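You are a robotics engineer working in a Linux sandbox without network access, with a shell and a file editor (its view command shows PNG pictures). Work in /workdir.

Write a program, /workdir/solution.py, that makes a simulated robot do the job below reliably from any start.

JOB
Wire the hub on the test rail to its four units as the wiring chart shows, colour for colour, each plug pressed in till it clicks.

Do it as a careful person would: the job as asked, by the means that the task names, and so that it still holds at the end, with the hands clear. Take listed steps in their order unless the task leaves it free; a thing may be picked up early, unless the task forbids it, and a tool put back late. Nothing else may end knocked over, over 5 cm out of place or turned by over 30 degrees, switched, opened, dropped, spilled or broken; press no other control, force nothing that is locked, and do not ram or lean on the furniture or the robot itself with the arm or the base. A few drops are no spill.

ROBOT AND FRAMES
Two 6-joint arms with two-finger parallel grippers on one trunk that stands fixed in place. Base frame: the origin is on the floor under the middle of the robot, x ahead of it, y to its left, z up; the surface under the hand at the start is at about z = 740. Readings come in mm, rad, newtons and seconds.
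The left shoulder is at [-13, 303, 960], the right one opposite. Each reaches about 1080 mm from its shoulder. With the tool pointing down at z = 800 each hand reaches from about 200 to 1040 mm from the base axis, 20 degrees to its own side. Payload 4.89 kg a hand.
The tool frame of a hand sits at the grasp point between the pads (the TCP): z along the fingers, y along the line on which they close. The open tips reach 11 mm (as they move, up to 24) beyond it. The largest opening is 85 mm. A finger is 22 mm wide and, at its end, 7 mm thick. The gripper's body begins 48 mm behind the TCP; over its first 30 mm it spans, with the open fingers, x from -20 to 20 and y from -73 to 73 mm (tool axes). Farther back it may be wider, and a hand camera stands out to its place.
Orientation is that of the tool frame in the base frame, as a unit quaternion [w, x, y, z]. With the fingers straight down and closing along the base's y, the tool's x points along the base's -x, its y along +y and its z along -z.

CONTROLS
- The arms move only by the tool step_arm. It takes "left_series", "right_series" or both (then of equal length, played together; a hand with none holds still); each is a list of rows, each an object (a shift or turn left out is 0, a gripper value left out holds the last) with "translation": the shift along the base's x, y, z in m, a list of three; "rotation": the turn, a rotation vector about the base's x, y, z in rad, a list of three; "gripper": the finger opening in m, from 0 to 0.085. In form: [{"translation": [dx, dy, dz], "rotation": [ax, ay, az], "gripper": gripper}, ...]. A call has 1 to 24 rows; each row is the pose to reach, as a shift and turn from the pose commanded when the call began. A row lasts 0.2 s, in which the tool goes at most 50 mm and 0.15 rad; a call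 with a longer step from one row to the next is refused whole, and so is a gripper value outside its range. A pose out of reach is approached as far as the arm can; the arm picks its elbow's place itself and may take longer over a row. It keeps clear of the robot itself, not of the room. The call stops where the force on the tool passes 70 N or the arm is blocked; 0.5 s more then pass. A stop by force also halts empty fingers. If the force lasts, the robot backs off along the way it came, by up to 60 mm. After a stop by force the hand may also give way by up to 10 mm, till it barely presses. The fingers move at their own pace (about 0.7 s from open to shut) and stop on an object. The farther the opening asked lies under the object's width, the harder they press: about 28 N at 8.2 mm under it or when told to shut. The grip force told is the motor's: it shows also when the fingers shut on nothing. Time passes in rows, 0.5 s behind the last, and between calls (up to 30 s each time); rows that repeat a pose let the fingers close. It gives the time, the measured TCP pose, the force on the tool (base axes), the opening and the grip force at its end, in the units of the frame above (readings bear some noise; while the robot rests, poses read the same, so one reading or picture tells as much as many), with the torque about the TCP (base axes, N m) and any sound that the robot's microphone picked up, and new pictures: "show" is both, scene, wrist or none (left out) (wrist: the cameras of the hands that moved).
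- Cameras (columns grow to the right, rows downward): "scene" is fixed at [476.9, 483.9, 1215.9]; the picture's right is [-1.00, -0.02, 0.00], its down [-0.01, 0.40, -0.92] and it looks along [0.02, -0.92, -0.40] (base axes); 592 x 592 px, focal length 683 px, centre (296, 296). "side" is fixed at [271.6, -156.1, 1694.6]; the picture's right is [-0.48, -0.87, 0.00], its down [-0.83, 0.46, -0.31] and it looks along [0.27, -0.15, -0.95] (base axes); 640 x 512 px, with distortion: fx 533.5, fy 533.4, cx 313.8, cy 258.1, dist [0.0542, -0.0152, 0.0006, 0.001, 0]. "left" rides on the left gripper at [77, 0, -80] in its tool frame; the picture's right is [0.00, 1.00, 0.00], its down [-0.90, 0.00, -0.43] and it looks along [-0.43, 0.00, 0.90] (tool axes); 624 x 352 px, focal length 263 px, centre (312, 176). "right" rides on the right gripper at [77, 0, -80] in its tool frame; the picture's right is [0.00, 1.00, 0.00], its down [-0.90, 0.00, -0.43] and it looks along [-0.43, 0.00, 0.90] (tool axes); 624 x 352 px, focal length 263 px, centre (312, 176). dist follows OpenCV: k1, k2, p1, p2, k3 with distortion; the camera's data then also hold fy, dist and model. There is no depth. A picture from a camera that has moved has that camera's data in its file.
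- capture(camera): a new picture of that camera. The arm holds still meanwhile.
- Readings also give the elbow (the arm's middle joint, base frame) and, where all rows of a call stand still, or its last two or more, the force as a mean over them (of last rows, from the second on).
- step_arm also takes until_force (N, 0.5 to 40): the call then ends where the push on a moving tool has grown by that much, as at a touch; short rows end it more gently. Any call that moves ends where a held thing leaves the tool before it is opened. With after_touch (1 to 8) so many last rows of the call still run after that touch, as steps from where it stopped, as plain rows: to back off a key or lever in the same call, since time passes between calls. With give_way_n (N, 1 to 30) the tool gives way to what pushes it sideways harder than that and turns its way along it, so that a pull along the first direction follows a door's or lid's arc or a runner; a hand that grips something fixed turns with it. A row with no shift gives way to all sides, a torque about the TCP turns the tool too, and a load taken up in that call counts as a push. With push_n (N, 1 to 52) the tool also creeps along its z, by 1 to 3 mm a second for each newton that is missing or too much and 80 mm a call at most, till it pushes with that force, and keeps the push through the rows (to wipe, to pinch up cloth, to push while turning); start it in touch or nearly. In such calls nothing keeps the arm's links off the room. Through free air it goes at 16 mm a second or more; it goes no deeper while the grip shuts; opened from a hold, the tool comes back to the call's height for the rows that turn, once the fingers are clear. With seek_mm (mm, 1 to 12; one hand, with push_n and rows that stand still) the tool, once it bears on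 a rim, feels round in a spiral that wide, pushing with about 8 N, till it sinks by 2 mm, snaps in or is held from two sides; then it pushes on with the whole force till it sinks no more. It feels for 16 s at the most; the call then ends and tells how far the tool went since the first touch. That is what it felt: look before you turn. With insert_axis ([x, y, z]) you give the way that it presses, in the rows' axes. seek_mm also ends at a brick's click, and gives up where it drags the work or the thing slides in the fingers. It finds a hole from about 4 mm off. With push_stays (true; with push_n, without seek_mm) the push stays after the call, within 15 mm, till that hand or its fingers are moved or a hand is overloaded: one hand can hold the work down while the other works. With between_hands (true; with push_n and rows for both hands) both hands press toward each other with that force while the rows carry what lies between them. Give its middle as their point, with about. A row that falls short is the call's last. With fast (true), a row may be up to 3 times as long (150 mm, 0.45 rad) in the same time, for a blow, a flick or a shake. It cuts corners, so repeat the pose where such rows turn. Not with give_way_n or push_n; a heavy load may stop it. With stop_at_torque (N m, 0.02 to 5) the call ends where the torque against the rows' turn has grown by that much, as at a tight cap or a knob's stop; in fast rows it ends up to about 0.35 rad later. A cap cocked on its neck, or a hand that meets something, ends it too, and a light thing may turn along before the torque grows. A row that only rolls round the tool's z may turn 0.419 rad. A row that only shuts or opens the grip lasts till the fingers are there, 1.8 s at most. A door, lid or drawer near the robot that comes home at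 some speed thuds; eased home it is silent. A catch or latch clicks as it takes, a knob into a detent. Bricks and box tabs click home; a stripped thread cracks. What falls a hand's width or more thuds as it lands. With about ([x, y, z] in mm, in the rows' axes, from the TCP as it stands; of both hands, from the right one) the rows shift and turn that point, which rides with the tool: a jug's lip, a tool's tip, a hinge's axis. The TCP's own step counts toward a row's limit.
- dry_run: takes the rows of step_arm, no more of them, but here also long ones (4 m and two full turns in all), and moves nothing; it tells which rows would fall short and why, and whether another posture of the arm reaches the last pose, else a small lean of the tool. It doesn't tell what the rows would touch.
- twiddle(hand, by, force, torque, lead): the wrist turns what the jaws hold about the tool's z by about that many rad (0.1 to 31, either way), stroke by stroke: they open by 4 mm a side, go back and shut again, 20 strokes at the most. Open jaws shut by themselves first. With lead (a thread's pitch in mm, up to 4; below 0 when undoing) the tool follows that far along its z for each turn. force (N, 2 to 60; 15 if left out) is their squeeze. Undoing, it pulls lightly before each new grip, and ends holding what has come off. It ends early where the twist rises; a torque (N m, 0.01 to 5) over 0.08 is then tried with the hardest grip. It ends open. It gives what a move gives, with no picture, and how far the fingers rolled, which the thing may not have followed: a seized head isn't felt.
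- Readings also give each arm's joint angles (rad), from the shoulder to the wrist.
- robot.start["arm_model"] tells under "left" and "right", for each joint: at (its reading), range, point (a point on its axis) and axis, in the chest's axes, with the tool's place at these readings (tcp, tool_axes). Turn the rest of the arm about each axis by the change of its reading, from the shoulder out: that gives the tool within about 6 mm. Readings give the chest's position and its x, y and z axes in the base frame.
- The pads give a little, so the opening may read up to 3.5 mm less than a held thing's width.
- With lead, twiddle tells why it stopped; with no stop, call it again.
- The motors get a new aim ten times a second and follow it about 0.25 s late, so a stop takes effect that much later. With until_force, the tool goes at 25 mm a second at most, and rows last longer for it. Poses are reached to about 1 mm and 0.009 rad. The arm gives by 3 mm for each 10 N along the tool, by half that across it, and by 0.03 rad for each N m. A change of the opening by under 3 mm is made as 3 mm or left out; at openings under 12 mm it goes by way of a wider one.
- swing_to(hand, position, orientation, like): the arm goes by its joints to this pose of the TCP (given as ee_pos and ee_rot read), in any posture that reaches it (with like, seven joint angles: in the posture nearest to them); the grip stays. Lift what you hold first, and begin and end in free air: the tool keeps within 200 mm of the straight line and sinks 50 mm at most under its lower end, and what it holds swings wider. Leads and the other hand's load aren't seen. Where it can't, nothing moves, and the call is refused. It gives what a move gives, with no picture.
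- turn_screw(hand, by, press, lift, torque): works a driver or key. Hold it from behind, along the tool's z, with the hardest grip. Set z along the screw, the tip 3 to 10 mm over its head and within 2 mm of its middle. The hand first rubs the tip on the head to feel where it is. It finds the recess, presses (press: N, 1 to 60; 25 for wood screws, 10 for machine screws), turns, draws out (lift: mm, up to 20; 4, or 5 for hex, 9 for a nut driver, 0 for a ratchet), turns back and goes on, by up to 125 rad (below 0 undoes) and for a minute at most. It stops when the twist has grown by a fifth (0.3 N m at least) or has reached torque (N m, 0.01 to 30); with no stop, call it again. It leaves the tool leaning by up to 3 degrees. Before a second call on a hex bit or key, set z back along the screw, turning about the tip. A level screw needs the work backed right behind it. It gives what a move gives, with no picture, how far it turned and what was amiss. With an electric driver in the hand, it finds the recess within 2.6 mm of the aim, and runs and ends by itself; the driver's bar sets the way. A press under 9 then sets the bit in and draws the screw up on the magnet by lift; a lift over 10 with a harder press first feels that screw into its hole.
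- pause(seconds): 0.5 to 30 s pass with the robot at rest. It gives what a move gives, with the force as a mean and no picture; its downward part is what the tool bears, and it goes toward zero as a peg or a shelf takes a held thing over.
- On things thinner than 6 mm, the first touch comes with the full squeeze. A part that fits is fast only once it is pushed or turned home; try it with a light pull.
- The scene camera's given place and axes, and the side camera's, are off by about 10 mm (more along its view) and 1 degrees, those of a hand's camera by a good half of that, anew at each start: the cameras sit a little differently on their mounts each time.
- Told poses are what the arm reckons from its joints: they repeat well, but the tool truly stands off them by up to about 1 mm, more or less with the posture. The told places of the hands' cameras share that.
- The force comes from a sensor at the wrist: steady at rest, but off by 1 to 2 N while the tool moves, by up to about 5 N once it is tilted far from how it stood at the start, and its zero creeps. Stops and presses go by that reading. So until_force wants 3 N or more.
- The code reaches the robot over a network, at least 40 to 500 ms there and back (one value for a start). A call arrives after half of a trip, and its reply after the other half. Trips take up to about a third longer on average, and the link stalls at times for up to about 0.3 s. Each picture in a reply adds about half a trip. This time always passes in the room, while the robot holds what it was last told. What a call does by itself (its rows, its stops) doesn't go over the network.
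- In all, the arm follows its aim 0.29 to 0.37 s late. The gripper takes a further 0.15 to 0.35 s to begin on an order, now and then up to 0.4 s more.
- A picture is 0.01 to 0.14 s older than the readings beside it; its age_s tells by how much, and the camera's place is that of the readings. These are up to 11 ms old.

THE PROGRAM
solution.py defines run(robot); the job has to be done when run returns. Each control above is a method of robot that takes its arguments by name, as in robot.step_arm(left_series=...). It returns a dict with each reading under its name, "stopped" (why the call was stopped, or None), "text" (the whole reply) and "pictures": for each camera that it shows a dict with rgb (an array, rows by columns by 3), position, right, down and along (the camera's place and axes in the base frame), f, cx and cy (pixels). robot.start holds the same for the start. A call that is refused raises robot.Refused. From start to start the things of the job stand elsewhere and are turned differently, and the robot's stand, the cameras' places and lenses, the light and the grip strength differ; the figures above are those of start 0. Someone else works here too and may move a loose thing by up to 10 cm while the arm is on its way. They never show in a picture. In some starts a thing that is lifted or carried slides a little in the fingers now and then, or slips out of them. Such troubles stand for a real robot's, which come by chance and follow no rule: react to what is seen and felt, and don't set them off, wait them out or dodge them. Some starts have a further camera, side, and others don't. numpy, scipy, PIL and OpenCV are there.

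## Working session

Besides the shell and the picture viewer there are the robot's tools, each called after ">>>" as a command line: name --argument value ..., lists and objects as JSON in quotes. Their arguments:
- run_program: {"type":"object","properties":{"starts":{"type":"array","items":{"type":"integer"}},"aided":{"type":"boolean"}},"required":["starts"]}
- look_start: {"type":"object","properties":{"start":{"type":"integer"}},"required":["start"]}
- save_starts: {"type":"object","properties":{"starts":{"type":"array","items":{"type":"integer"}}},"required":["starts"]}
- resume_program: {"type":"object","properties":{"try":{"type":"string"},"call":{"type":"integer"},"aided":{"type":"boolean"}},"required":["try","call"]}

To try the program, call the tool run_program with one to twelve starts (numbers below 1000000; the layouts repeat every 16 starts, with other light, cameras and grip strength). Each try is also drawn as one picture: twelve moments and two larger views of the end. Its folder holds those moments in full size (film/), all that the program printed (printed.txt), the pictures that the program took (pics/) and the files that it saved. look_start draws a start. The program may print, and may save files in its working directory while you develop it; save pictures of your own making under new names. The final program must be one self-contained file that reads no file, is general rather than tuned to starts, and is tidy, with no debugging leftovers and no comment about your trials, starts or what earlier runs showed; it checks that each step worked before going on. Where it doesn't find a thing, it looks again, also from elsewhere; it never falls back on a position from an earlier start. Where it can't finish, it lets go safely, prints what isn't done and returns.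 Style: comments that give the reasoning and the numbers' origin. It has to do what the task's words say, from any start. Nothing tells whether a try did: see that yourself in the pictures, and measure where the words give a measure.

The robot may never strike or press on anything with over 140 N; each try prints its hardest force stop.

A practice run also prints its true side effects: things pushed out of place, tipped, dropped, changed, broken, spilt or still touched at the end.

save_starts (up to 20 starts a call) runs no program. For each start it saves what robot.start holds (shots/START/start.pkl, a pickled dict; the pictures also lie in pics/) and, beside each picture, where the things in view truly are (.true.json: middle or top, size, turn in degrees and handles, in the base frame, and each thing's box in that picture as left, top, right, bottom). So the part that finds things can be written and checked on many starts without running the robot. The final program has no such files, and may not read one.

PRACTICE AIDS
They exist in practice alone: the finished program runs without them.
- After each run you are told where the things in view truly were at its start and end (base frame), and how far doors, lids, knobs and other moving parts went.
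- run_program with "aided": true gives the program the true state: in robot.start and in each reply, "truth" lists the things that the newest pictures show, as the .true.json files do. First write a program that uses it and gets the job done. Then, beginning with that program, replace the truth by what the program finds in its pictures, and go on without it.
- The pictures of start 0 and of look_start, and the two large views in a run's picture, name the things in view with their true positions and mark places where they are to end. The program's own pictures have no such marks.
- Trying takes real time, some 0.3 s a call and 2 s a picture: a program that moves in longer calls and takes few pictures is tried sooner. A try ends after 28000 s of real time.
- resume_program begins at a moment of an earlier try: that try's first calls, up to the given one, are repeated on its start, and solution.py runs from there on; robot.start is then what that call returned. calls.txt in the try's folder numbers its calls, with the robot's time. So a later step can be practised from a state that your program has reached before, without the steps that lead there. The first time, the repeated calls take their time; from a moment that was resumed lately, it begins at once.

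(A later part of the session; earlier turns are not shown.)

```bash
cd /workdir && ls && ls src keep && wc -l src/*.py && ls runs | tail -20
```

```text
build.sh
common.py
dev.py
e0.npy
e40.py
e41.py
e42.py
e43.py
ed.py
ev.py
final.py
fl.sh
keep
lg.sh
lib0.py
map.py
mkrec.py
mkx.py
off.py
pics
runs
shots
sm.py
solution.py
src
st.py
start0
t1.py
t10.py
t11.py
t12.py
t13.py
t14.py
t15.py
t16.py
t17.py
t18.py
t19.py
t2.py
t20.py
t21.py
t22.py
t23.py
t24.py
t25.py
t3.py
t30.py
t31.py
t32.py
t33.py
t4.py
t40.py
t41.py
t42.py
t43.py
t44.py
t45.py
t5.py
t50.py
t51.py
t52.py
t53.py
t54.py
t55.py
t56.py
t57.py
t58.py
t59.py
t6.py
t7.py
t8.py
t9.py
tidy1.py
top.py
v
x10.py
x11.py
x12.py
x13.py
x3.py
x4.py
x5.py
x6.py
x7.py
x8.py
x9.py
xs.py
keep:
final_019.py
final_020.py
final_022.py
final_024.py
final_026.py
final_028.py
final_035.py
src_029
src_035

src:
a_base.py
b_hand.py
c_view.py
collect.py
d_rail.py
e_leads.py
f_fit.py
g_chart.py
h_scene.py
i_plan.py
j_job.py
x0.py
x1.py
x2.py
   93 src/a_base.py
   85 src/b_hand.py
   49 src/c_view.py
   31 src/collect.py
  107 src/d_rail.py
  174 src/e_leads.py
  108 src/f_fit.py
   32 src/g_chart.py
  124 src/h_scene.py
  316 src/i_plan.py
  502 src/j_job.py
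    8 src/x0.py
   35 src/x1.py
   34 src/x2.py
 1698 total
039_start198
040_start6
041_start198
042_start102
042_start118
042_start134
042_start150
042_start166
042_start182
042_start198
042_start6
043_start166
044_start102
044_start118
044_start134
044_start150
044_start166
044_start182
044_start198
044_start6
```

```bash
cd /workdir && ls runs/044_start6 runs/044_start6/pics && cat runs/044_start6/log.txt | head -40 && cat runs/044_start6/printed.txt | head && cat t40.py
```

```text
runs/044_start6:
calls.txt
film
film.png
log.txt
pics
printed.txt
rec.pkl
solution.py

runs/044_start6/pics:
000_left.json
000_left.png
000_right.json
000_right.png
000_scene.json
000_scene.png
000_side.json
000_side.png
002_right.json
002_right.png
004_right.json
004_right.png
006_right.json
006_right.png
008_right.json
008_right.png
 >put_down 5
END real 33.29 MB 119 grip [23.80]
Not done: the test rail was not found - still empty: RECEIVER, AIRSPEED, HUB 1, HUB 2, HUB 3, HUB 4, COMPASS, TELEMETRY
exec(open('off.py').read())
import traceback, warnings
R=recs('028_start48')
log=open('runs/028_start48/log.txt').read().split('\n')
firsts=[int(l.split()[4]) for l in log if l.startswith('SURVEY')]
rng=np.random.default_rng(0)
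def variants(v,kind):
    if kind=='black': v.rgb[:]=0
    elif kind=='grey': v.rgb[:]=128
    elif kind=='noise': v.rgb[:]=rng.uniform(0,255,v.rgb.shape)
    elif kind=='mono': v.rgb[:]=v.rgb.mean(axis=2,keepdims=True)
    elif kind=='dim': v.rgb[:]=np.round(v.rgb*0.25)
    elif kind=='bright': v.rgb[:]=np.clip(v.rgb*1.6,0,255)
    v.darkest=v.rgb.min(axis=2); return v
chart={'red':['RECEIVER','HUB 2'],'yellow':['AIRSPEED','HUB 3'],'green':['HUB 1','COMPASS'],'blue':['HUB 4','TELEMETRY']}
for kind in ['none','black','grey','noise','mono','dim','bright']:
    try:
        t=time.time()
        vs=[variants(view_rec(r),kind) for r in R[firsts[0]:firsts[0]+7]]
        s=Scene([Look(v) for v in vs],{})
        w=Wiring.__new__(Wiring); w.chart=chart; w.tries=Counter(); w.seated={}; w.lanes=lanes(s)
        opts={c:len(w.options(s,c)) for c in COLOURS}
        fl=[free_lane(s,c,50,150) for c in COLOURS]
        o=outlook(s,chart,s.waiting)
        v0=variants(view_rec(R[0]),kind)
        rail,m=search_rail(v0,Pose([740,-270,740],np.eye(3)),130,130,np.arange(-12,13,1.),np.arange(-15,16,3.))
        ch=read_chart(variants(view_rec(R[7]),kind))
        print(kind,{c:len(s.loose[c]) for c in COLOURS},opts,fl,round(o,1),round(float(m),2),bool(ch),round(time.time()-t))
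    except Exception: print(kind,traceback.format_exc()[-700:])
```

```bash
cd /workdir && cat src/a_base.py src/b_hand.py src/c_view.py src/d_rail.py
```

```text
"""Wire the hub on the test rail to its four units, as the chart behind the rail shows.

The right arm does the job with its hand camera. It first finds the rail by its eight sockets,
which also calibrates the camera, and reads the chart. Then it works in rounds: look the bench
over, do one thing, look again. That one thing is to draw a lead out of the way by its cable, or
to take a plug, line it up before its socket and press it in till the latch clicks. Every round
sees anew which plugs are home, so whatever has slipped, moved or come out is simply done again.
"""
import itertools
from collections import Counter, namedtuple
from functools import cached_property

import cv2
import numpy as np
from scipy import ndimage
from scipy.optimize import isotonic_regression, least_squares
from scipy.sparse.csgraph import dijkstra
from scipy.spatial import cKDTree, distance_matrix
from scipy.spatial.transform import Rotation

# ---------------------------------------------------------------------------------------------
# The things of the job. Lengths are in mm, measured in calibrated hand-camera pictures.
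# ---------------------------------------------------------------------------------------------

# Where each socket sits along the rail, from the hub's middle, positive to the robot's left.
SOCKETS = {"RECEIVER": 205.0, "AIRSPEED": 125.0, "HUB 1": 51.0, "HUB 2": 17.0,
           "HUB 3": -17.0, "HUB 4": -51.0, "COMPASS": -125.0, "TELEMETRY": -205.0}
COLOURS = ("red", "yellow", "green", "blue")
LEAD_LENGTH = 350.0         # from one plug's middle to the other's
SOCKET_HEIGHT = 54.2        # a socket's middle above the bench
BENCH_GUESS = 740.0         # given with the task; the calibration measures it anew

# A wall runs along the bench's right edge, 330 mm from the hub's middle. The right forearm ends
# 175 mm to the right of the wrist's middle, which lies 242 mm behind the TCP (the arm's model).
WALL = -330.0
WRIST_LIMIT = WALL + 175.0
WRIST = np.array([0.0, 0.0, -242.0])

UP = np.array([0.0, 0.0, 1.0])
TOOL_DOWN = np.diag([-1.0, 1.0, -1.0])      # fingers down, closing along y, camera behind


def turn(yaw=0.0, pitch=0.0, roll=0.0):
    """Rotation from degrees: about z, then nose (x) up, then about the nose."""
    return Rotation.from_euler("ZYX", [yaw, -pitch, roll], degrees=True).as_matrix()


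def angles(rot):
    """The (yaw, pitch, roll) that turn() would take."""
    return Rotation.from_matrix(rot).as_euler("ZYX", degrees=True) * [1, -1, 1]


def heading_of(direction):
    return np.degrees(np.arctan2(direction[1], direction[0]))


def spin(vector):
    return Rotation.from_rotvec(vector).as_matrix()


class Pose:
    """A place and axes (the columns of rot)."""

    def __init__(self, pos, rot):
        self.pos, self.rot = np.array(pos, float), np.array(rot, float)

    def __matmul__(self, other):
        return Pose(self.to_world(other.pos), self.rot @ other.rot)

    def inverse(self):
        return Pose(-self.pos @ self.rot, self.rot.T)

    def to_world(self, points):
        return np.asarray(points) @ self.rot.T + self.pos

    def to_local(self, points):
        return (np.asarray(points) - self.pos) @ self.rot

    def shifted(self, by):
        return Pose(self.pos + by, self.rot)

    def nudged(self, step):
        """Moved by step[:3] and turned by step[3:], both in its own axes."""
        return self @ Pose(step[:3], spin(step[3:]))

    def towards(self, other, share):
        turned = spin(share * swing_between(self, other)) @ self.rot
        return Pose(self.pos + share * (other.pos - self.pos), turned)


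def swing_between(first, second):
    """The rotation vector that turns one pose into the other."""
    return Rotation.from_matrix(second.rot @ first.rot.T).as_rotvec()


# ---------------------------------------------------------------------------------------------
# Moving a hand
# ---------------------------------------------------------------------------------------------

def in_steps(poses, step, swing):
    """The way from the first pose through the others, cut into steps of so many mm and rad."""
    path = []
    for start, end in zip(poses[:-1], poses[1:]):
        way, angle = np.linalg.norm(end.pos - start.pos), np.linalg.norm(swing_between(start, end))
        count = int(np.ceil(max(1, way / step, angle / swing)))
        path += [start.towards(end, k / count) for k in range(1, count + 1)]
    return path


class Hand:
    """One arm, driven to absolute poses in a frame of our choice. step_arm counts from the
    commanded pose, so that is kept here, apart from the measured one."""

    def __init__(self, robot, side):
        self.robot, self.side = robot, side
        self.reply = robot.start
        self.frame = Pose(np.zeros(3), np.eye(3))
        self.aim = self.pose
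        self.wrist_limit = -np.inf  # every row keeps the wrist's y above this
        self.mount = np.zeros(6)    # how the camera truly sits, against its told place

    @property
    def pose(self):
        w, x, y, z = self.reply[self.side + "_ee_rot"]
        rot = Rotation.from_quat([x, y, z, w]).as_matrix()
        return self.frame.inverse() @ Pose(self.reply[self.side + "_ee_pos"], rot)

    @property
    def width(self):
        return self.reply[self.side + "_grip_width"]

    @property
    def force(self):
        reading = self.reply.get(self.side + "_mean force") or self.reply[self.side + "_ft_force"]
        return np.array(reading) @ self.frame.rot

    @property
    def clicked(self):
        return any(word in str(self.reply.get("heard")) for word in ("snap", "click"))

    def work_in(self, frame):
        self.aim = frame.inverse() @ self.frame @ self.aim
        self.frame = frame

    def rows(self, poses):
        return [{"translation": (self.frame.rot @ (pose.pos - self.aim.pos) / 1000).tolist(),
                 "rotation": (self.frame.rot @ swing_between(self.aim, pose)).tolist()} for pose in poses]

    def can_go(self, *targets):
        """Whether the arm gets through the targets without meeting a joint's end or the trunk."""
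        return "fall short" not in self.robot.dry_run(**{self.side + "_series": self.rows(targets)})["text"]

    def move(self, *targets, step=40.0, grip=None, rest=1, show="none", **options):
        """Go straight through the targets, by `step` mm a row at most, and rest for some rows.
        Returns False if the arm stopped or fell short; it then counts from where it is."""
        path = in_steps([self.aim, *targets], step, 0.13)
        path = [p.shifted([0, max(0, self.wrist_limit - p.to_world(WRIST)[1]), 0]) for p in path]
        path = in_steps([self.aim, *path], 49, 0.145)       # a row's limits are 50 mm and 0.15 rad
        path += [path[-1] if path else self.aim] * rest
        while path:
            part, path = path[:24], path[24:]
            rows = self.rows(part)
            if grip is not None:
                rows[0]["gripper"] = grip / 1000
            self.reply = self.robot.step_arm(**{self.side + "_series": rows},
                                             show="none" if path else show, **options)
            if self.reply["stopped"] or "out of reach" in self.reply["text"]:
                self.aim = self.pose
                return False
            self.aim = part[-1]
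        return True

    def look(self, *targets, **options):
        """Go through the targets and take a picture, once the arm (0.37 s late) has settled."""
        self.move(*targets, rest=2, show="wrist", **options)
        if self.side not in self.reply["pictures"]:
            self.move(rest=2, show="wrist")
        return View(self.reply["pictures"][self.side], self.frame, self.mount, self.pose, self.width)


# ---------------------------------------------------------------------------------------------
# Pictures
# ---------------------------------------------------------------------------------------------

def sample(image, pixels):
    """Bilinear values at an array of (column, row); 0 outside the picture."""
    flat = np.asarray(pixels, np.float32).reshape(-1, 2)
    count = len(flat)
    grid = np.zeros((count // 1024 + 1) * 1024 * 2, np.float32)    # remap takes no longer rows
    grid[:2 * count] = flat.ravel()
    values = cv2.remap(image, grid.reshape(-1, 1024, 2), None, cv2.INTER_LINEAR)
    return values.reshape((-1,) + image.shape[2:])[:count].reshape(np.shape(pixels)[:-1] + image.shape[2:])


class View:
    """One picture of a hand camera, with the camera's corrected pose."""

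    def __init__(self, picture, frame, mount, tool, opening):
        self.rgb = np.asarray(picture["rgb"], np.float32)
        self.darkest = self.rgb.min(axis=2)
        u, _, vt = np.linalg.svd(np.array([picture["right"], picture["down"], picture["along"]], float).T)
        self.told = frame.inverse() @ Pose(picture["position"], u @ vt)
        self.camera = self.told.nudged(mount)
        self.focal = float(picture["f"])
        self.centre = np.array([picture["cx"], picture["cy"]]) - 0.5    # pixel middles count from 0
        self.tool, self.opening = tool, opening

    @property
    def pixels(self):
        rows, columns = self.darkest.shape
        return np.stack(np.meshgrid(np.arange(columns), np.arange(rows)), -1)

    def project(self, points, camera=None):
        local = (camera or self.camera).to_local(points)
        return local[..., :2] / np.maximum(local[..., 2:], 1.0) * self.focal + self.centre

    def outline(self, corners):
        return cv2.convexHull(np.int32(self.project(corners)))

    def rays(self, pixels):
        flat = (np.asarray(pixels, float) - self.centre) / self.focal
        return np.concatenate([flat, np.ones_like(flat[..., :1])], -1) @ self.camera.rot.T

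    def on_level(self, pixels, height):
        """Where the pixels' rays meet a level plane."""
        rays = self.rays(pixels)
        return self.camera.pos + rays * (height - self.camera.pos[2]) / np.minimum(rays[..., 2:], -1e-3)


# ---------------------------------------------------------------------------------------------
# The rail. Its frame lies on the bench under the hub's middle, in the plane of the sockets:
# x points into the sockets, y to the left along the rail, z up.
# ---------------------------------------------------------------------------------------------

def socket_point(name):
    return np.array([0.0, SOCKETS[name], SOCKET_HEIGHT])


def correlate(patch, pattern):
    """Normalised correlation; 4 grey levels are added to the spread so that grain scores low."""
    pattern = pattern - pattern.mean()
    ones = np.ones_like(pattern) / pattern.size
    mean, square, product = (cv2.matchTemplate(a, b, cv2.TM_CCORR) for a, b in
                             ((patch, ones), (patch ** 2, ones), (patch, pattern / pattern.size)))
    return product / (pattern.std() * np.sqrt(np.maximum(square - mean ** 2, 0) + 4.0 ** 2))


def socket_match(view, rail, middle, reach_y, reach_z, per_mm):
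    """How much each place of the front plane, within reach of `middle` (rail frame), looks like
    a socket: a light frame of 16 x 11 round a dark slot of 12 x 7. Rows run up, columns left."""
    def grid(half_y, half_z):
        ny, nz = round(half_y * per_mm), round(half_z * per_mm)
        return np.meshgrid(np.arange(-ny, ny + 1) / per_mm, np.arange(-nz, nz + 1) / per_mm)

    y, z = grid(8, 5)
    pattern = cv2.GaussianBlur(np.float32((abs(y) > 6.0) | (abs(z) > 3.5)), (0, 0), 0.5 * per_mm)
    y, z = grid(8 + reach_y, 5 + reach_z)
    pixels = view.project(rail.to_world(middle + np.stack([0 * y, y, z], -1)))
    # The darkest channel keeps the white frame and dims the units' colours.
    patch = sample(view.darkest, pixels)
    # The rail's black groove fits the frame's level bars too, so the upright bars must also fit.
    band = slice(3 * per_mm, -3 * per_mm)
    return correlate(patch, pattern) * np.clip(correlate(patch[band], pattern[band]) / 0.6, 0, 1)


def search_rail(view, guess, reach_x, reach_y, yaws, heights):
    """The rail pose near `guess` whose eight sockets fit one picture best, and the mean match."""
    xs = np.arange(-reach_x, reach_x + 1, 1.5)
    span = reach_y + 260
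    scores = [socket_match(view, guess, np.array([x, 0, SOCKET_HEIGHT]), span, 0, 2)[0] for x in xs]
    scores = ndimage.maximum_filter(np.clip(np.float32(scores), 0, 1), (1, 3))
    eye = guess.to_local(view.camera.pos)
    best = (-1.0, guess)
    for yaw, height in itertools.product(yaws, heights):
        # Sockets at another height show on this plane as a row that is scaled about the camera.
        scale = (eye[2] - SOCKET_HEIGHT) / (eye[2] - SOCKET_HEIGHT - height)
        total = 0
        for along in SOCKETS.values():
            dx, dy, _ = scale * along * turn(yaw)[:, 1]
            shift = np.float32([[1, 0, -2 * dy], [0, 1, -dx / 1.5]])
            total += cv2.warpAffine(scores, shift, scores.shape[::-1])
        row, column = np.unravel_index(np.argmax(total), total.shape)
        if total.max() / 8 > best[0]:
            middle = eye[:2] + (np.array([xs[row], column / 2 - span]) - eye[:2]) / scale
            best = (total.max() / 8, guess @ Pose([*middle, height], turn(yaw)))
    return best[1], best[0]


def spot_socket(view, rail, name, reach):
    """A socket's middle as this picture shows it (rail frame), or None if it isn't plain."""
    per_mm = 4
    match = socket_match(view, rail, socket_point(name), reach, reach, per_mm)
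    row, column = np.unravel_index(np.argmax(match), match.shape)
    if match.max() < 0.65 or not (0 < row < match.shape[0] - 1 and 0 < column < match.shape[1] - 1):
        return None

    def peak(a, b, c):
        return 0.5 * (a - c) / (a - 2 * b + c - 1e-9)

    dy = column + peak(*match[row, column - 1:column + 2])
    dz = row + peak(*match[row - 1:row + 2, column])
    return socket_point(name) + [0, dy / per_mm - reach, dz / per_mm - reach]


def fit_rail_and_mount(views, rails):
    """Adjust the rail's pose and the camera's mounting together to the sockets in all views.
    `rails` holds a rough rail pose for each view. Returns rail, mount, sightings, miss in px."""
    rail, unknowns = rails[-1], np.zeros(10)

    def moved(x):
        return rail @ Pose(x[6:9], turn(x[9]))

    for reach in (4, 2):
        seen = []
        for view, rough in zip(views, rails):
            spots = {name: spot_socket(view, rough, name, reach) for name in SOCKETS}
            seen += [(view, socket_point(name), view.project(rough.to_world(spot)))
                     for name, spot in spots.items() if spot is not None]

        def misses(x):
            cameras = {view: view.told.nudged(x[:6]) for view in views}
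            pose = moved(x)
            pixels = [view.project(pose.to_world(point), cameras[view]) - pixel
                      for view, point, pixel in seen]
            # The mounting is stated to be off by about 6 mm and 0.01 rad; a sighting by 0.3 px.
            return np.concatenate(pixels + [0.3 * x[:3] / 6, 0.3 * x[3:6] / 0.01])

        fit = least_squares(misses, unknowns, loss="soft_l1", f_scale=0.4,
                            x_scale=[1, 1, 1, 0.01, 0.01, 0.01, 1, 1, 1, 1])
        unknowns = fit.x
        for view in views:
            view.camera = view.told.nudged(unknowns[:6])
        rails = [moved(unknowns)] * len(views)
    return moved(unknowns), unknowns[:6], len(seen), float(np.median(abs(fit.fun)))
```

```bash
cd /workdir && cat src/j_job.py
```

```text
# ---------------------------------------------------------------------------------------------
# The job
# ---------------------------------------------------------------------------------------------

def camera_at(x, y, z, yaw, pitch):
    """The tool's pose that puts its camera here (it rides at 77, 0, -80)."""
    rot = turn(yaw, pitch) @ TOOL_DOWN
    return Pose(np.array([x, y, z]) - rot @ [77, 0, -80], rot)


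# Camera places, as for camera_at. The first ones face the sockets from different sides and
# slopes, which tells the camera's mounting from the rail's place.
RAIL_VIEWS = [(-150, 150, 165, -42, 35), (-150, 90, 200, 20, 20), (-190, 0, 130, 0, 48),
              (-150, -90, 200, -20, 20), (-150, -105, 165, 40, 30), (-105, 0, 210, 0, 8)]
CHART_VIEWS = [(-130, 0, 240, 0, 58), (-130, 90, 270, 0, 60), (-130, -90, 270, 0, 60), (-200, 0, 320, 0, 60)]
# These show each part of the work area at least three times.
BENCH_VIEWS = [(-45, -140, 290, 0, -20), (-60, 10, 290, 0, -20), (-45, 160, 290, 0, -20),
               (-210, 190, 290, 0, -20), (-270, 70, 290, 0, -20), (-190, -50, 290, 0, -20),
               (-260, -140, 290, 0, -20)]
# Nearer ones for a plug that those don't show; the first three see in under the units.
SECOND_VIEWS = [(-160, -130, 220, 0, 10), (-160, 20, 220, 0, 10), (-160, 170, 220, 0, 10),
                (-130, 230, 240, 0, -20), (-130, 90, 240, 0, -20), (-130, -90, 240, 0, -20)]

PARKING = -335.0        # where a waiting lead's bend is put; the bench ends at -390
ROUNDS = 70             # of looking and acting; 4 leads to park and 8 plugs need 13 at least
SNAG = 6.0              # N; a lead weighs next to nothing, so this much means it is caught

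Drag = namedtuple("Drag", "cost colour grip motion")


class GiveUp(Exception):
    pass


class Wiring:
    def __init__(self, robot):
        self.hand, self.left = Hand(robot, "right"), Hand(robot, "left")
        self.chart = {}
        self.seated = {}            # socket: colour
        self.tries = Counter()
        self.lanes = None

    # ---- Getting ready ----

    def rest_left_hand(self):
        """The left hand waits on its own side, high over the other work there."""
        rests = [self.left.frame.inverse() @ Pose([420, y, 1120], TOOL_DOWN) for y in (330, 400)]
        if not any(self.left.move(rest) for rest in rests):
            raise GiveUp("the left arm could not make room")

    def find_rail(self):
        """Find the rail and calibrate the camera on it. The hand goes low only after this."""
        hand = self.hand
        for x, y, z in [(490, -270, 160), (520, -200, 200), (440, -300, 220), (560, -100, 200)]:
            first = hand.look(camera_at(x, y, BENCH_GUESS + z, 0, 52), grip=0)
            rail, match = search_rail(first, Pose([x + 250, y, BENCH_GUESS], np.eye(3)), 130, 130,
                                      np.arange(-12, 13, 1.0), np.arange(-15, 16, 3.0))
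            if match < 0.5:
                continue
            hand.wrist_limit = rail.pos[1] + WRIST_LIMIT
            views, rails = [first], [rail]
            for place in RAIL_VIEWS:
                views.append(hand.look(rail @ camera_at(*place)))
                rails.append(search_rail(views[-1], rail, 30, 30,
                                         np.arange(-3, 3.1, 0.5), np.arange(-12, 13, 2.0))[0])
            rail, mount, sightings, miss = fit_rail_and_mount(views, rails)
            plausible = abs(mount[:3]).max() < 25 and abs(rail.pos[2] - BENCH_GUESS) < 15
            if plausible and sightings >= 25 and miss < 0.5:
                hand.mount, hand.wrist_limit = mount, WRIST_LIMIT
                hand.work_in(rail)
                self.left.work_in(rail)
                return
        raise GiveUp("the test rail was not found")

    def find_chart(self):
        for place in CHART_VIEWS:
            self.chart = read_chart(self.hand.look(camera_at(*place))) or {}
            if self.chart:
                return
        raise GiveUp("the wiring chart could not be read")

    def survey(self):
        """Look the bench over, with the fingers shut so that they hide little."""
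        hand = self.hand
        hand.move(raised(hand.aim, 100), rest=0)
        places = [camera_at(*place) for place in BENCH_VIEWS]
        nearest = np.argmin([np.linalg.norm(place.pos - hand.aim.pos) for place in places])
        looks = [Look(hand.look(place, grip=0)) for place in places[nearest:] + places[:nearest]]
        scene = Scene(looks, self.seated, hand.frame.inverse())
        if scene.missing() or scene.seated != self.seated:
            looks += [Look(hand.look(camera_at(*place))) for place in SECOND_VIEWS]
            scene = Scene(looks, self.seated, scene.base)
        self.seated = dict(scene.seated)
        return scene

    # ---- Taking hold and letting go ----

    def go_over(self, grip, distance):
        """Open the fingers and bring them to this distance from the grip."""
        self.hand.move(raised(backed(grip.tool, distance), 100), grip=grip.opening, rest=0)
        return self.hand.move(backed(grip.tool, distance), step=25, until_force=SNAG)

    def close_on(self, grip):
        """Go down into the grip, feeling for the bench, and shut. False if something was in the way."""
        hand = self.hand
        if not hand.move(backed(grip.tool, 4), step=5, until_force=5):
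            return False
        if not hand.move(backed(grip.tool, -2.5 if grip.on_bench else 0), step=0.8, until_force=4):
            if (grip.tool.pos - hand.aim.pos) @ grip.tool.rot[:, 2] > 3:
                return False
            hand.move(hand.aim.shifted(0.4 * UP))
        hand.move(grip=0, rest=7)
        return True

    def let_go(self, opening):
        """Open a little, and wider once clear, so that no cable stays caught between the fingers."""
        hand = self.hand
        hand.move(grip=opening, rest=5)
        hand.move(backed(hand.aim, 20), step=10)
        hand.move(raised(hand.aim, 110), step=15, grip=50, rest=0)

    def put_down(self, *way):
        """Carry what is held this way, or till it snags. Then lower it, clear of the units, till
        it or the fingers touch the bench, and let go."""
        hand = self.hand
        if 1 < hand.width < 19:
            hand.move(*way, step=10, until_force=SNAG)
            over = hand.aim.shifted([min(0, -60 - hand.aim.pos[0]), 0, 0])
            spot = over.shifted(-over.to_world(hand_outline(hand.width))[:, 2].min() * UP)
            if hand.move(over, spot.shifted(15 * UP), step=10, until_force=SNAG):
                hand.move(spot.shifted(UP), step=1.5, until_force=4)
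        self.let_go(PLUG_OPENING)

    # ---- Dragging a lead by its cable ----

    def drag(self, purpose, plans):
        """Carry out the best of these plans that the arm can do. Returns whether there was one."""
        hand = self.hand
        for _, colour, grip, motion in sorted(filter(None, plans), key=lambda plan: plan.cost):
            end = motion @ grip.tool
            if not hand.can_go(raised(grip.tool, 100), grip.tool, end, raised(end, 110)):
                continue
            self.tries[purpose, colour] += 1
            self.tries["wire", colour] = 0
            if self.go_over(grip, 12) and self.close_on(grip) and 1 < hand.width < 7:
                self.lanes.pop(colour, None)
                start, end = hand.aim, motion @ hand.aim
                if hand.move(start.shifted(grip.lift * UP), end.shifted(grip.lift * UP), end.shifted(6 * UP),
                             step=10, until_force=SNAG):
                    hand.move(end.shifted(1.5 * UP), step=2, until_force=5)
            self.let_go(CABLE_OPENING)
            return True
        return False

    def plan_parking(self, scene, colour):
        """A plan to draw a lead back by its bend into its lane, or None."""
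        cable, plugs = scene.cables[colour], scene.loose[colour] + scene.hidden_plugs(colour)
        ends = np.array([plug.pos for plug in plugs]) if plugs else cable[[cable[:, 0].argmax()]]
        bend = cable[cKDTree(ends).query(cable)[0].argmax()]
        lane = self.lanes[colour] if colour in self.lanes else free_lane(scene, colour, bend[1], 60)
        heading = heading_of(ends.mean(axis=0) - bend)
        motion = flat_motion(bend, heading, [PARKING, lane], heading - np.clip(heading, -60, 60))
        # A lead that has lost its U reaches further back than its bend.
        motion = motion.shifted([max(0, PARKING - 10 - motion.to_world(cable)[:, 0].min()), 0, 0])
        grip = grip_on_cable(scene, colour, motion, lambda point: 0.06 * np.linalg.norm(point - bend))
        # From the left first: the lanes keep off the wall, so they lie further left than the leads.
        return grip and Drag(grip.cost - 0.003 * lane + self.tries["park", colour], colour, grip, motion)

    def park_a_lead(self, scene):
        """Wired leads arch over the bench before the rail, and would trap what lies there. So the
        waiting leads are drawn back first. Returns whether there was one to draw back."""
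        due = [colour for colour in COLOURS if colour in scene.waiting and len(scene.cables[colour]) > 30
               and (colour in self.lanes or not is_parked(scene, colour)) and self.tries["park", colour] < 3]
        return self.drag("park", [self.plan_parking(scene, colour) for colour in due])

    def free_plug(self, scene, colour, plug):
        """Drag a plug that can't be taken where it lies, by its cable, to an open place."""
        along = way_along(scene.cables[colour], plug.pos)
        own = scene.points(colour)
        others = cKDTree(np.concatenate([scene.others(colour), own[along(own) > 120]])[:, :2])
        heading = angles(plug.rot)[0]
        new_heading = heading - np.clip(heading - np.clip(heading, -45, 45), -50, 50)

        def slack(point, motion):
            """What is to spare of the cable to a wired end, which 7 N would pull out. The cable
            leaves its socket straight, so only 85 % of its length are counted."""
            length = 0.85 * (LEAD_LENGTH - along(point))
            return min([length - np.linalg.norm(motion.to_world(point) - anchor.pos)
                        for anchor in scene.anchors(colour)], default=np.inf)

        motions = []
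        for place in itertools.product(np.arange(-290, -90, 20.0), np.arange(-130, 270, 20.0)):
            motion = flat_motion(plug.pos, heading, place, new_heading)
            way = np.linalg.norm(place - plug.pos[:2])
            # A lead springs back by some way, so each new try goes further. The plug may lose all
            # of its turn again, so it has to be fit to take without it.
            if way > 25 + 15 * self.tries["free", colour] and slack(plug.to_world([-45, 0, 0]), motion) > 0:
                gap = others.query(place)[0]
                cost = 0.01 * way + 0.1 * max(0, 40 - gap) + 0.02 * max(0, place[0] + ARCH_REACH)
                grip = best_grip(scene, colour, Pose([*place, min(plug.pos[2], 9)], plug.rot), None)
                motions.append((cost + 0.5 * min(grip.cost if grip else np.inf, CROWDED), motion))
        plans = []
        for cost, motion in sorted(motions, key=lambda rated: rated[0])[:16:2]:
            grip = grip_on_cable(scene, colour, motion, lambda point: (
                0.04 * abs(along(point) - 40) if along(point) < 150 and slack(point, motion) > 0 else np.inf))
            if grip and grip.cost < CROWDED:
                plans.append(Drag(cost + grip.cost, colour, grip, motion))
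        return self.drag("free", plans)

    # ---- Wiring ----

    def pick_plug(self, colour, plug, grip):
        """Take a plug, after a last look: it may have been moved. Returns its pose in the hand."""
        hand = self.hand
        if not self.go_over(grip, 22):
            return None
        look = Look(hand.look())
        now = settled(fit_plug([look], colour, [plug], plug, np.array([3, 3, 0.1, 0.02, 0.02, 0.04]))[0])
        if np.linalg.norm(now.pos - plug.pos) > 4 or boot_seen(look, colour, now) < 0.4:
            return None
        correction = flat_motion(plug.pos, angles(plug.rot)[0], now.pos, angles(now.rot)[0])
        grip = grip._replace(tool=correction @ grip.tool)
        hand.move(backed(grip.tool, 14), rest=0)
        if not self.close_on(grip) or not 8 < hand.width < 19:       # 10 by its wide faces, 18 at most
            return None
        return once_gripped(hand.pose, now)

    def see_held(self, look, colour, held):
        """The plug's pose in the hand as this look shows it; None if it isn't plainly there."""
        before = expected = look.view.tool @ held
        for _ in range(3):
            starts = [expected] + [expected.nudged([x, 0, 0, 0, pitch, 0])
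                                   for x in (-3, 3) for pitch in (-0.3, 0.3)]
            plug = fit_plug([look], colour, starts, expected, np.array([3, 1, 1, 0.03, 0.05, 0.03]))[0]
            if np.linalg.norm(plug.pos - expected.pos) < 2.5:
                break
            expected = plug
        if boot_seen(look, colour, plug) < 0.4 or np.linalg.norm(plug.pos - expected.pos) > 2.5:
            return None
        # One picture tells the distance poorly (to 0.9 mm, and 1.5 mm too far as the pads cover
        # the body's edges). So the known distance is kept, the more the less the plug has moved.
        sight = plug.to_world([12, 0, 0]) - look.eye
        sight /= np.linalg.norm(sight)
        back = before.pos - plug.pos
        moved = np.linalg.norm(np.cross(back, sight) @ look.view.tool.rot[:, 1])
        trust = 0.9 ** 2 / (0.9 ** 2 + 0.3 ** 2 + (1.5 * moved) ** 2)
        plug = plug.shifted(sight * (trust * (back @ sight) - (1 - trust) * 1.5))
        seen = look.view.tool.inverse() @ plug
        centred = between_pads(seen, roll_in_hand(held))
        # The pads centre the plug. If it still shows aside, half of that is the camera's error,
        # which puts the socket aside just as much; keeping it in the plug's place cancels it.
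        aside = seen.to_world([11, 0, 0])[1] - centred.to_world([11, 0, 0])[1]
        return centred.shifted([0, np.clip(aside / 2, -1, 1), 0])

    def draw_back(self, held):
        """If the held plug's nose is in a socket, pull it out straight."""
        x, _, z = (self.hand.aim @ held).pos
        if x > -20 and z > 40:
            self.hand.move(self.hand.aim.shifted([-14, 0, 0]), step=1.5)

    def carry(self, socket, held, first_end):
        self.draw_back(held)
        return bool(tool_for_plug(socket, held)) and self.hand.move(
            *carry_path(self.hand.aim, held, socket, first_end), step=10, until_force=SNAG)

    def line_up(self, colour, socket, held):
        """Set the nose before the socket, by looks that show both. Returns the plug's pose in the
        hand and the tool's pose at which it would be home, or None twice."""
        hand = self.hand
        for _ in range(3):
            look = Look(hand.look())
            held = self.see_held(look, colour, held)
            home = held and tool_for_plug(socket, held)
            if not home:
                return None, None
            mouth = spot_socket(look.view, Pose(np.zeros(3), np.eye(3)), socket, 2.5)
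            if mouth is not None:
                # This sighting is about as good as the rail's calibration: take their mean.
                home = home.shifted((mouth - socket_point(socket)) / 2)
            front = home.shifted([-STAND_OFF, 0, 0])
            way, angle = front.pos - hand.aim.pos, swing_between(hand.aim, front)
            if np.linalg.norm(way) < 2.5 and np.linalg.norm(angle) < 0.08:
                break
            if not hand.move(front, step=3, until_force=SNAG):
                return None, None
        return held, home

    def press_home(self, home):
        """Push the nose in, in steps of up to 5 N (the arm gives), till the latch clicks.

        The slot takes it with a force that rises to 15 N over 4.5 mm, while the rim doesn't yield.
        Each step also gives way to the sideways force, so the slot's bevel centres the nose."""
        hand = self.hand
        hand.move(home.shifted([-10.5, 0, 0]), step=3, rest=3)
        zero, touch, force = hand.force, None, np.zeros(3)
        # At 3 mm beyond home the plug has slid in the fingers, and they are about to meet the unit.
        while hand.pose.pos[0] < home.pos[0] + 3 and not hand.clicked:
            hand.move(hand.aim.shifted([1.5, *(0.2 * force[1:] * (touch is not None))]), rest=3)
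            force = hand.force - zero
            if touch is None and -force[0] > 2:
                touch = hand.pose.pos[0]
            if -force[0] > 11.5 and -force[0] > min(26, 11.5 + 5 * max(0, hand.pose.pos[0] - touch - 0.7)):
                break
        clicked = hand.clicked
        hand.move(hand.aim.shifted([hand.pose.pos[0] - hand.aim.pos[0], 0, 0]), step=1.5, rest=2)
        return clicked

    def insert(self, colour, socket, held):
        """Try for the slot, which takes the nose from 1 mm and 3 degrees off: at the aim, then
        round it, and with more and less of a tilted grip's roll (no picture tells it that well)."""
        hand, roll = self.hand, roll_in_hand(held)
        for side, up, share in [(0, 0, 1), (0, -1, 1), (0, 1, 1), (0, 0, 1.2),
                                (-1, 0, 1), (1, 0, 1), (0, 0, 0.5)]:
            held, home = self.line_up(colour, socket, between_pads(held, share * roll))
            if not home:
                return False
            if self.press_home(home.shifted([0, side, up])):
                return True
            hand.move(hand.aim.shifted([home.pos[0] - STAND_OFF - hand.aim.pos[0], 0, 0]), step=2)
        return False

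    def wire(self, scene, colour, plug, socket, grip):
        """Take a plug to its socket. Returns False, with nothing moved, if the arm can't."""
        hand, first_end = self.hand, scene.ends_left(colour) == 2
        held, place = once_gripped(grip.tool, plug), handover_place(scene.anchors(colour))
        if grip.on_edge:
            path = [place @ between_pads(held, 0).inverse()]
        else:
            path = carry_path(grip.tool, held, socket, first_end)
        if not hand.can_go(raised(grip.tool, 100), grip.tool, *path):
            return False
        self.tries["wire", colour] += 1
        held = self.pick_plug(colour, plug, grip)
        if not held or (hand.width < 13) != grip.on_edge:       # the body is 15 mm by 10
            self.let_go(PLUG_OPENING)
            return True
        if grip.on_edge:
            held = self.regrip(scene, colour, socket, between_pads(held, 0), place)
        if held and self.carry(socket, held, first_end) and self.insert(colour, socket, held):
            self.seated[socket] = colour
            self.tries["wire", colour] = self.tries["free", colour] = 0
            self.let_go(PLUG_OPENING)
        else:
            # Back to where it was taken, which is a free place, for a fresh grip.
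            self.put_down(raised(hand.aim, CARRY_HEIGHT), raised(grip.tool, CARRY_HEIGHT))
        return True

    # ---- A plug that its cable's twist holds on edge; tipped over, it would spring back ----

    def regrip(self, scene, colour, socket, held, place):
        """The left hand holds the cable while the right one changes from the plug's wide faces to
        its narrow sides. Returns the plug's new pose in the hand, or None."""
        hand, left = self.hand, self.left
        lifted = hand.aim.shifted(CARRY_HEIGHT * UP)
        if not hand.move(lifted, place @ held.inverse(), step=10, until_force=SNAG):
            return None
        # From behind and from the left, 40 mm from the plug's middle, the tips 12 mm past the cable.
        rot = turn(pitch=45) @ TOOL_DOWN
        behind = Pose([-40, 0, 0] + (12 - TIP) * rot[:, 2], rot)
        pinch, held = place @ Pose(np.zeros(3), turn(roll=-30)) @ behind, None
        if (left.move(backed(pinch, 100), grip=PLUG_OPENING, rest=0)
                and left.move(pinch, step=10, until_force=SNAG)
                and left.move(grip=0, rest=7) and 1 < left.width < 7):
            self.leave_to_left()
            # The bend that lay flat now hangs down, and that turns the plug flat. The left hand swings
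            # out from under the right camera; with the lift its forearm stays 80 mm over the bench.
            shown = Pose(place.pos + 65 * UP, np.eye(3))
            if left.move(shown @ Pose(np.zeros(3), turn(roll=-70)) @ behind, until_force=SNAG):
                held = self.take_over(scene, colour, socket, shown)
            if not held:
                self.leave_to_left()
                hand.move(camera_at(*BENCH_VIEWS[0]))
                left.move(pinch, pinch.shifted([-70, 0, -55]), step=10, until_force=SNAG)
        left.move(grip=PLUG_OPENING, rest=5)
        left.move(backed(left.aim, 160), step=15, rest=0)
        self.rest_left_hand()
        return held

    def leave_to_left(self):
        """Open the right hand and take it back and up, clear of the plug that the left one holds."""
        back = backed(self.hand.aim, 45)
        self.hand.move(grip=PLUG_OPENING, rest=5)
        self.hand.move(back, back.shifted(100 * UP), step=15, rest=0)

    def take_over(self, scene, colour, socket, expected):
        """Take the plug that the left hand holds out. Let go, it has swung in line with the cable."""
        hand = self.hand
        # From the right, from above and from the left; from above alone its roll is ambiguous.
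        looks = [Look(hand.look(backed(Pose(expected.pos, turn(yaw, pitch) @ TOOL_DOWN), 90)))
                 for yaw, pitch in ((90, 15), (0, -30), (-90, 0))]
        pads = Pose([-30, 0, 0], np.eye(3))
        poses = [expected @ pads @ Pose(shift, turn(yaw, pitch)) @ pads.inverse()
                 for yaw in range(-40, 41, 8) for pitch in (-10, 0, 10)
                 for shift in itertools.product((-4, 0, 4), repeat=3)]
        likeness = plug_likeness(looks, colour, np.array([pose.pos for pose in poses]),
                                 np.array([pose.rot for pose in poses]))
        rough = poses[likeness.argmax()]
        starts = [rough.nudged([0, 0, 0, roll, 0, 0]) for roll in (-0.6, 0, 0.6)]
        plug = fit_plug(looks, colour, starts, rough, np.array([5, 5, 5, 0.5, 0.3, 0.3]))[0]
        grip = grip_on_plug(scene, colour, plug, socket, leans=[2])
        if not grip or likeness_at(looks, colour, plug) < 0.4:
            return None
        hand.move(backed(grip.tool, 70), rest=0)
        held = self.pick_plug(colour, plug, grip)
        return held if hand.width > 13 else None

    # ---- Bettering the lie of a lead that can't be wired as it is ----

    def lay_anew(self, scene, colour):
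        """Lift a lead by one plug, even a wired one, till it hangs free of the others and
        untwists; then lay it in the widest gap. Returns whether a plug could be taken."""
        hand, lane = self.hand, min(free_lane(scene, colour, 50, 150), 180)
        way = Pose([-230, lane, 295], np.eye(3)), Pose([-190, lane, 25], np.eye(3))
        for plug in sorted(scene.anchors(colour) or scene.loose[colour], key=lambda plug: -plug.rot[2, 2]):
            grip = grip_on_plug(scene, colour, unrolled(plug), None)
            if not grip or grip.cost > 10:
                continue
            over, path = raised(grip.tool, 100), [pose @ unrolled(plug).inverse() @ grip.tool for pose in way]
            if not hand.can_go(over, grip.tool, over, *path):
                continue
            self.tries["lift", colour] += 1
            held = self.pick_plug(colour, plug, grip)
            if not held:
                self.let_go(PLUG_OPENING)
                return True
            self.draw_back(held)
            self.put_down(raised(hand.aim, CARRY_HEIGHT), *path)
            self.lanes.pop(colour, None)
            for count in ("park", "free", "wire"):
                self.tries[count, colour] = 0
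            return True
        return False

    # ---- Deciding what to do ----

    def options(self, scene, colour):
        """Each way to go on with a lead, best first, as (cost, plug, socket, grip or None)."""
        sockets = [socket for socket in self.chart[colour] if socket not in scene.seated]
        options = []
        for plug, socket in itertools.product(scene.loose[colour], sockets):
            grip = best_grip(scene, colour, plug, socket)
            cost = min(grip.cost, 8) if grip else 8
            if len(sockets) == 2:
                cost += trouble_of_start(scene, colour, plug, socket, self.chart, scene.waiting)
                cost += 3 * bool(grip and grip.on_edge)     # that takes a change of hands
            options.append((cost, plug, socket, grip))
        options += [(25, plug, None, None) for plug in scene.hidden_plugs(colour)]
        return sorted(options, key=lambda option: option[0])

    def go_on_with(self, scene, colour, options):
        """Wire an end of this lead, or else better its lie. Returns whether anything was done."""
        failed, freed, lifted = (self.tries[count, colour] for count in ("wire", "free", "lift"))
        for _, plug, socket, grip in options:
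            cost = grip.cost if grip and failed < 2 else np.inf
            if cost < ROOMY and self.wire(scene, colour, plug, socket, grip):
                return True
            if freed < 2 and self.free_plug(scene, colour, plug):
                return True
            if cost < CROWDED + 2 * lifted and self.wire(scene, colour, plug, socket, grip):
                return True
        # Before a wired end is pulled out again, the other one gets three more tries.
        if scene.anchors(colour) and freed < 5 and options and self.free_plug(scene, colour, options[0][1]):
            return True
        return lifted < 5 and self.lay_anew(scene, colour)

    def wire_an_end(self, scene):
        """Finish a lead that is begun, else begin the one that leaves the least trouble."""
        plans = []
        for colour in filter(scene.ends_left, COLOURS):
            options = self.options(scene, colour)
            rank = options[0][0] if options else 30
            rank += 4 * self.tries["lift", colour] + outlook(scene, self.chart, scene.waiting - {colour})
            plans.append((colour in scene.waiting, rank, colour, options))
        return any(self.go_on_with(scene, colour, options) for _, _, colour, options in sorted(plans))

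    def work(self):
        self.rest_left_hand()
        self.find_rail()
        self.find_chart()
        for _ in range(ROUNDS):
            scene = self.survey()
            if len(self.seated) == len(SOCKETS):
                return
            if self.lanes is None:
                self.lanes = lanes(scene)
            if not (self.park_a_lead(scene) or self.wire_an_end(scene)):
                # Nothing is left to try: start counting afresh.
                self.tries = Counter(idle=self.tries["idle"] + 1)
                if self.tries["idle"] > 3:
                    break
        raise GiveUp("no way was found to go on")


def run(robot):
    job = Wiring(robot)
    try:
        job.work()
    except (GiveUp, robot.Refused) as reason:
        job.put_down()
        print("Not done:", reason, "- still empty:", ", ".join(s for s in SOCKETS if s not in job.seated))
```

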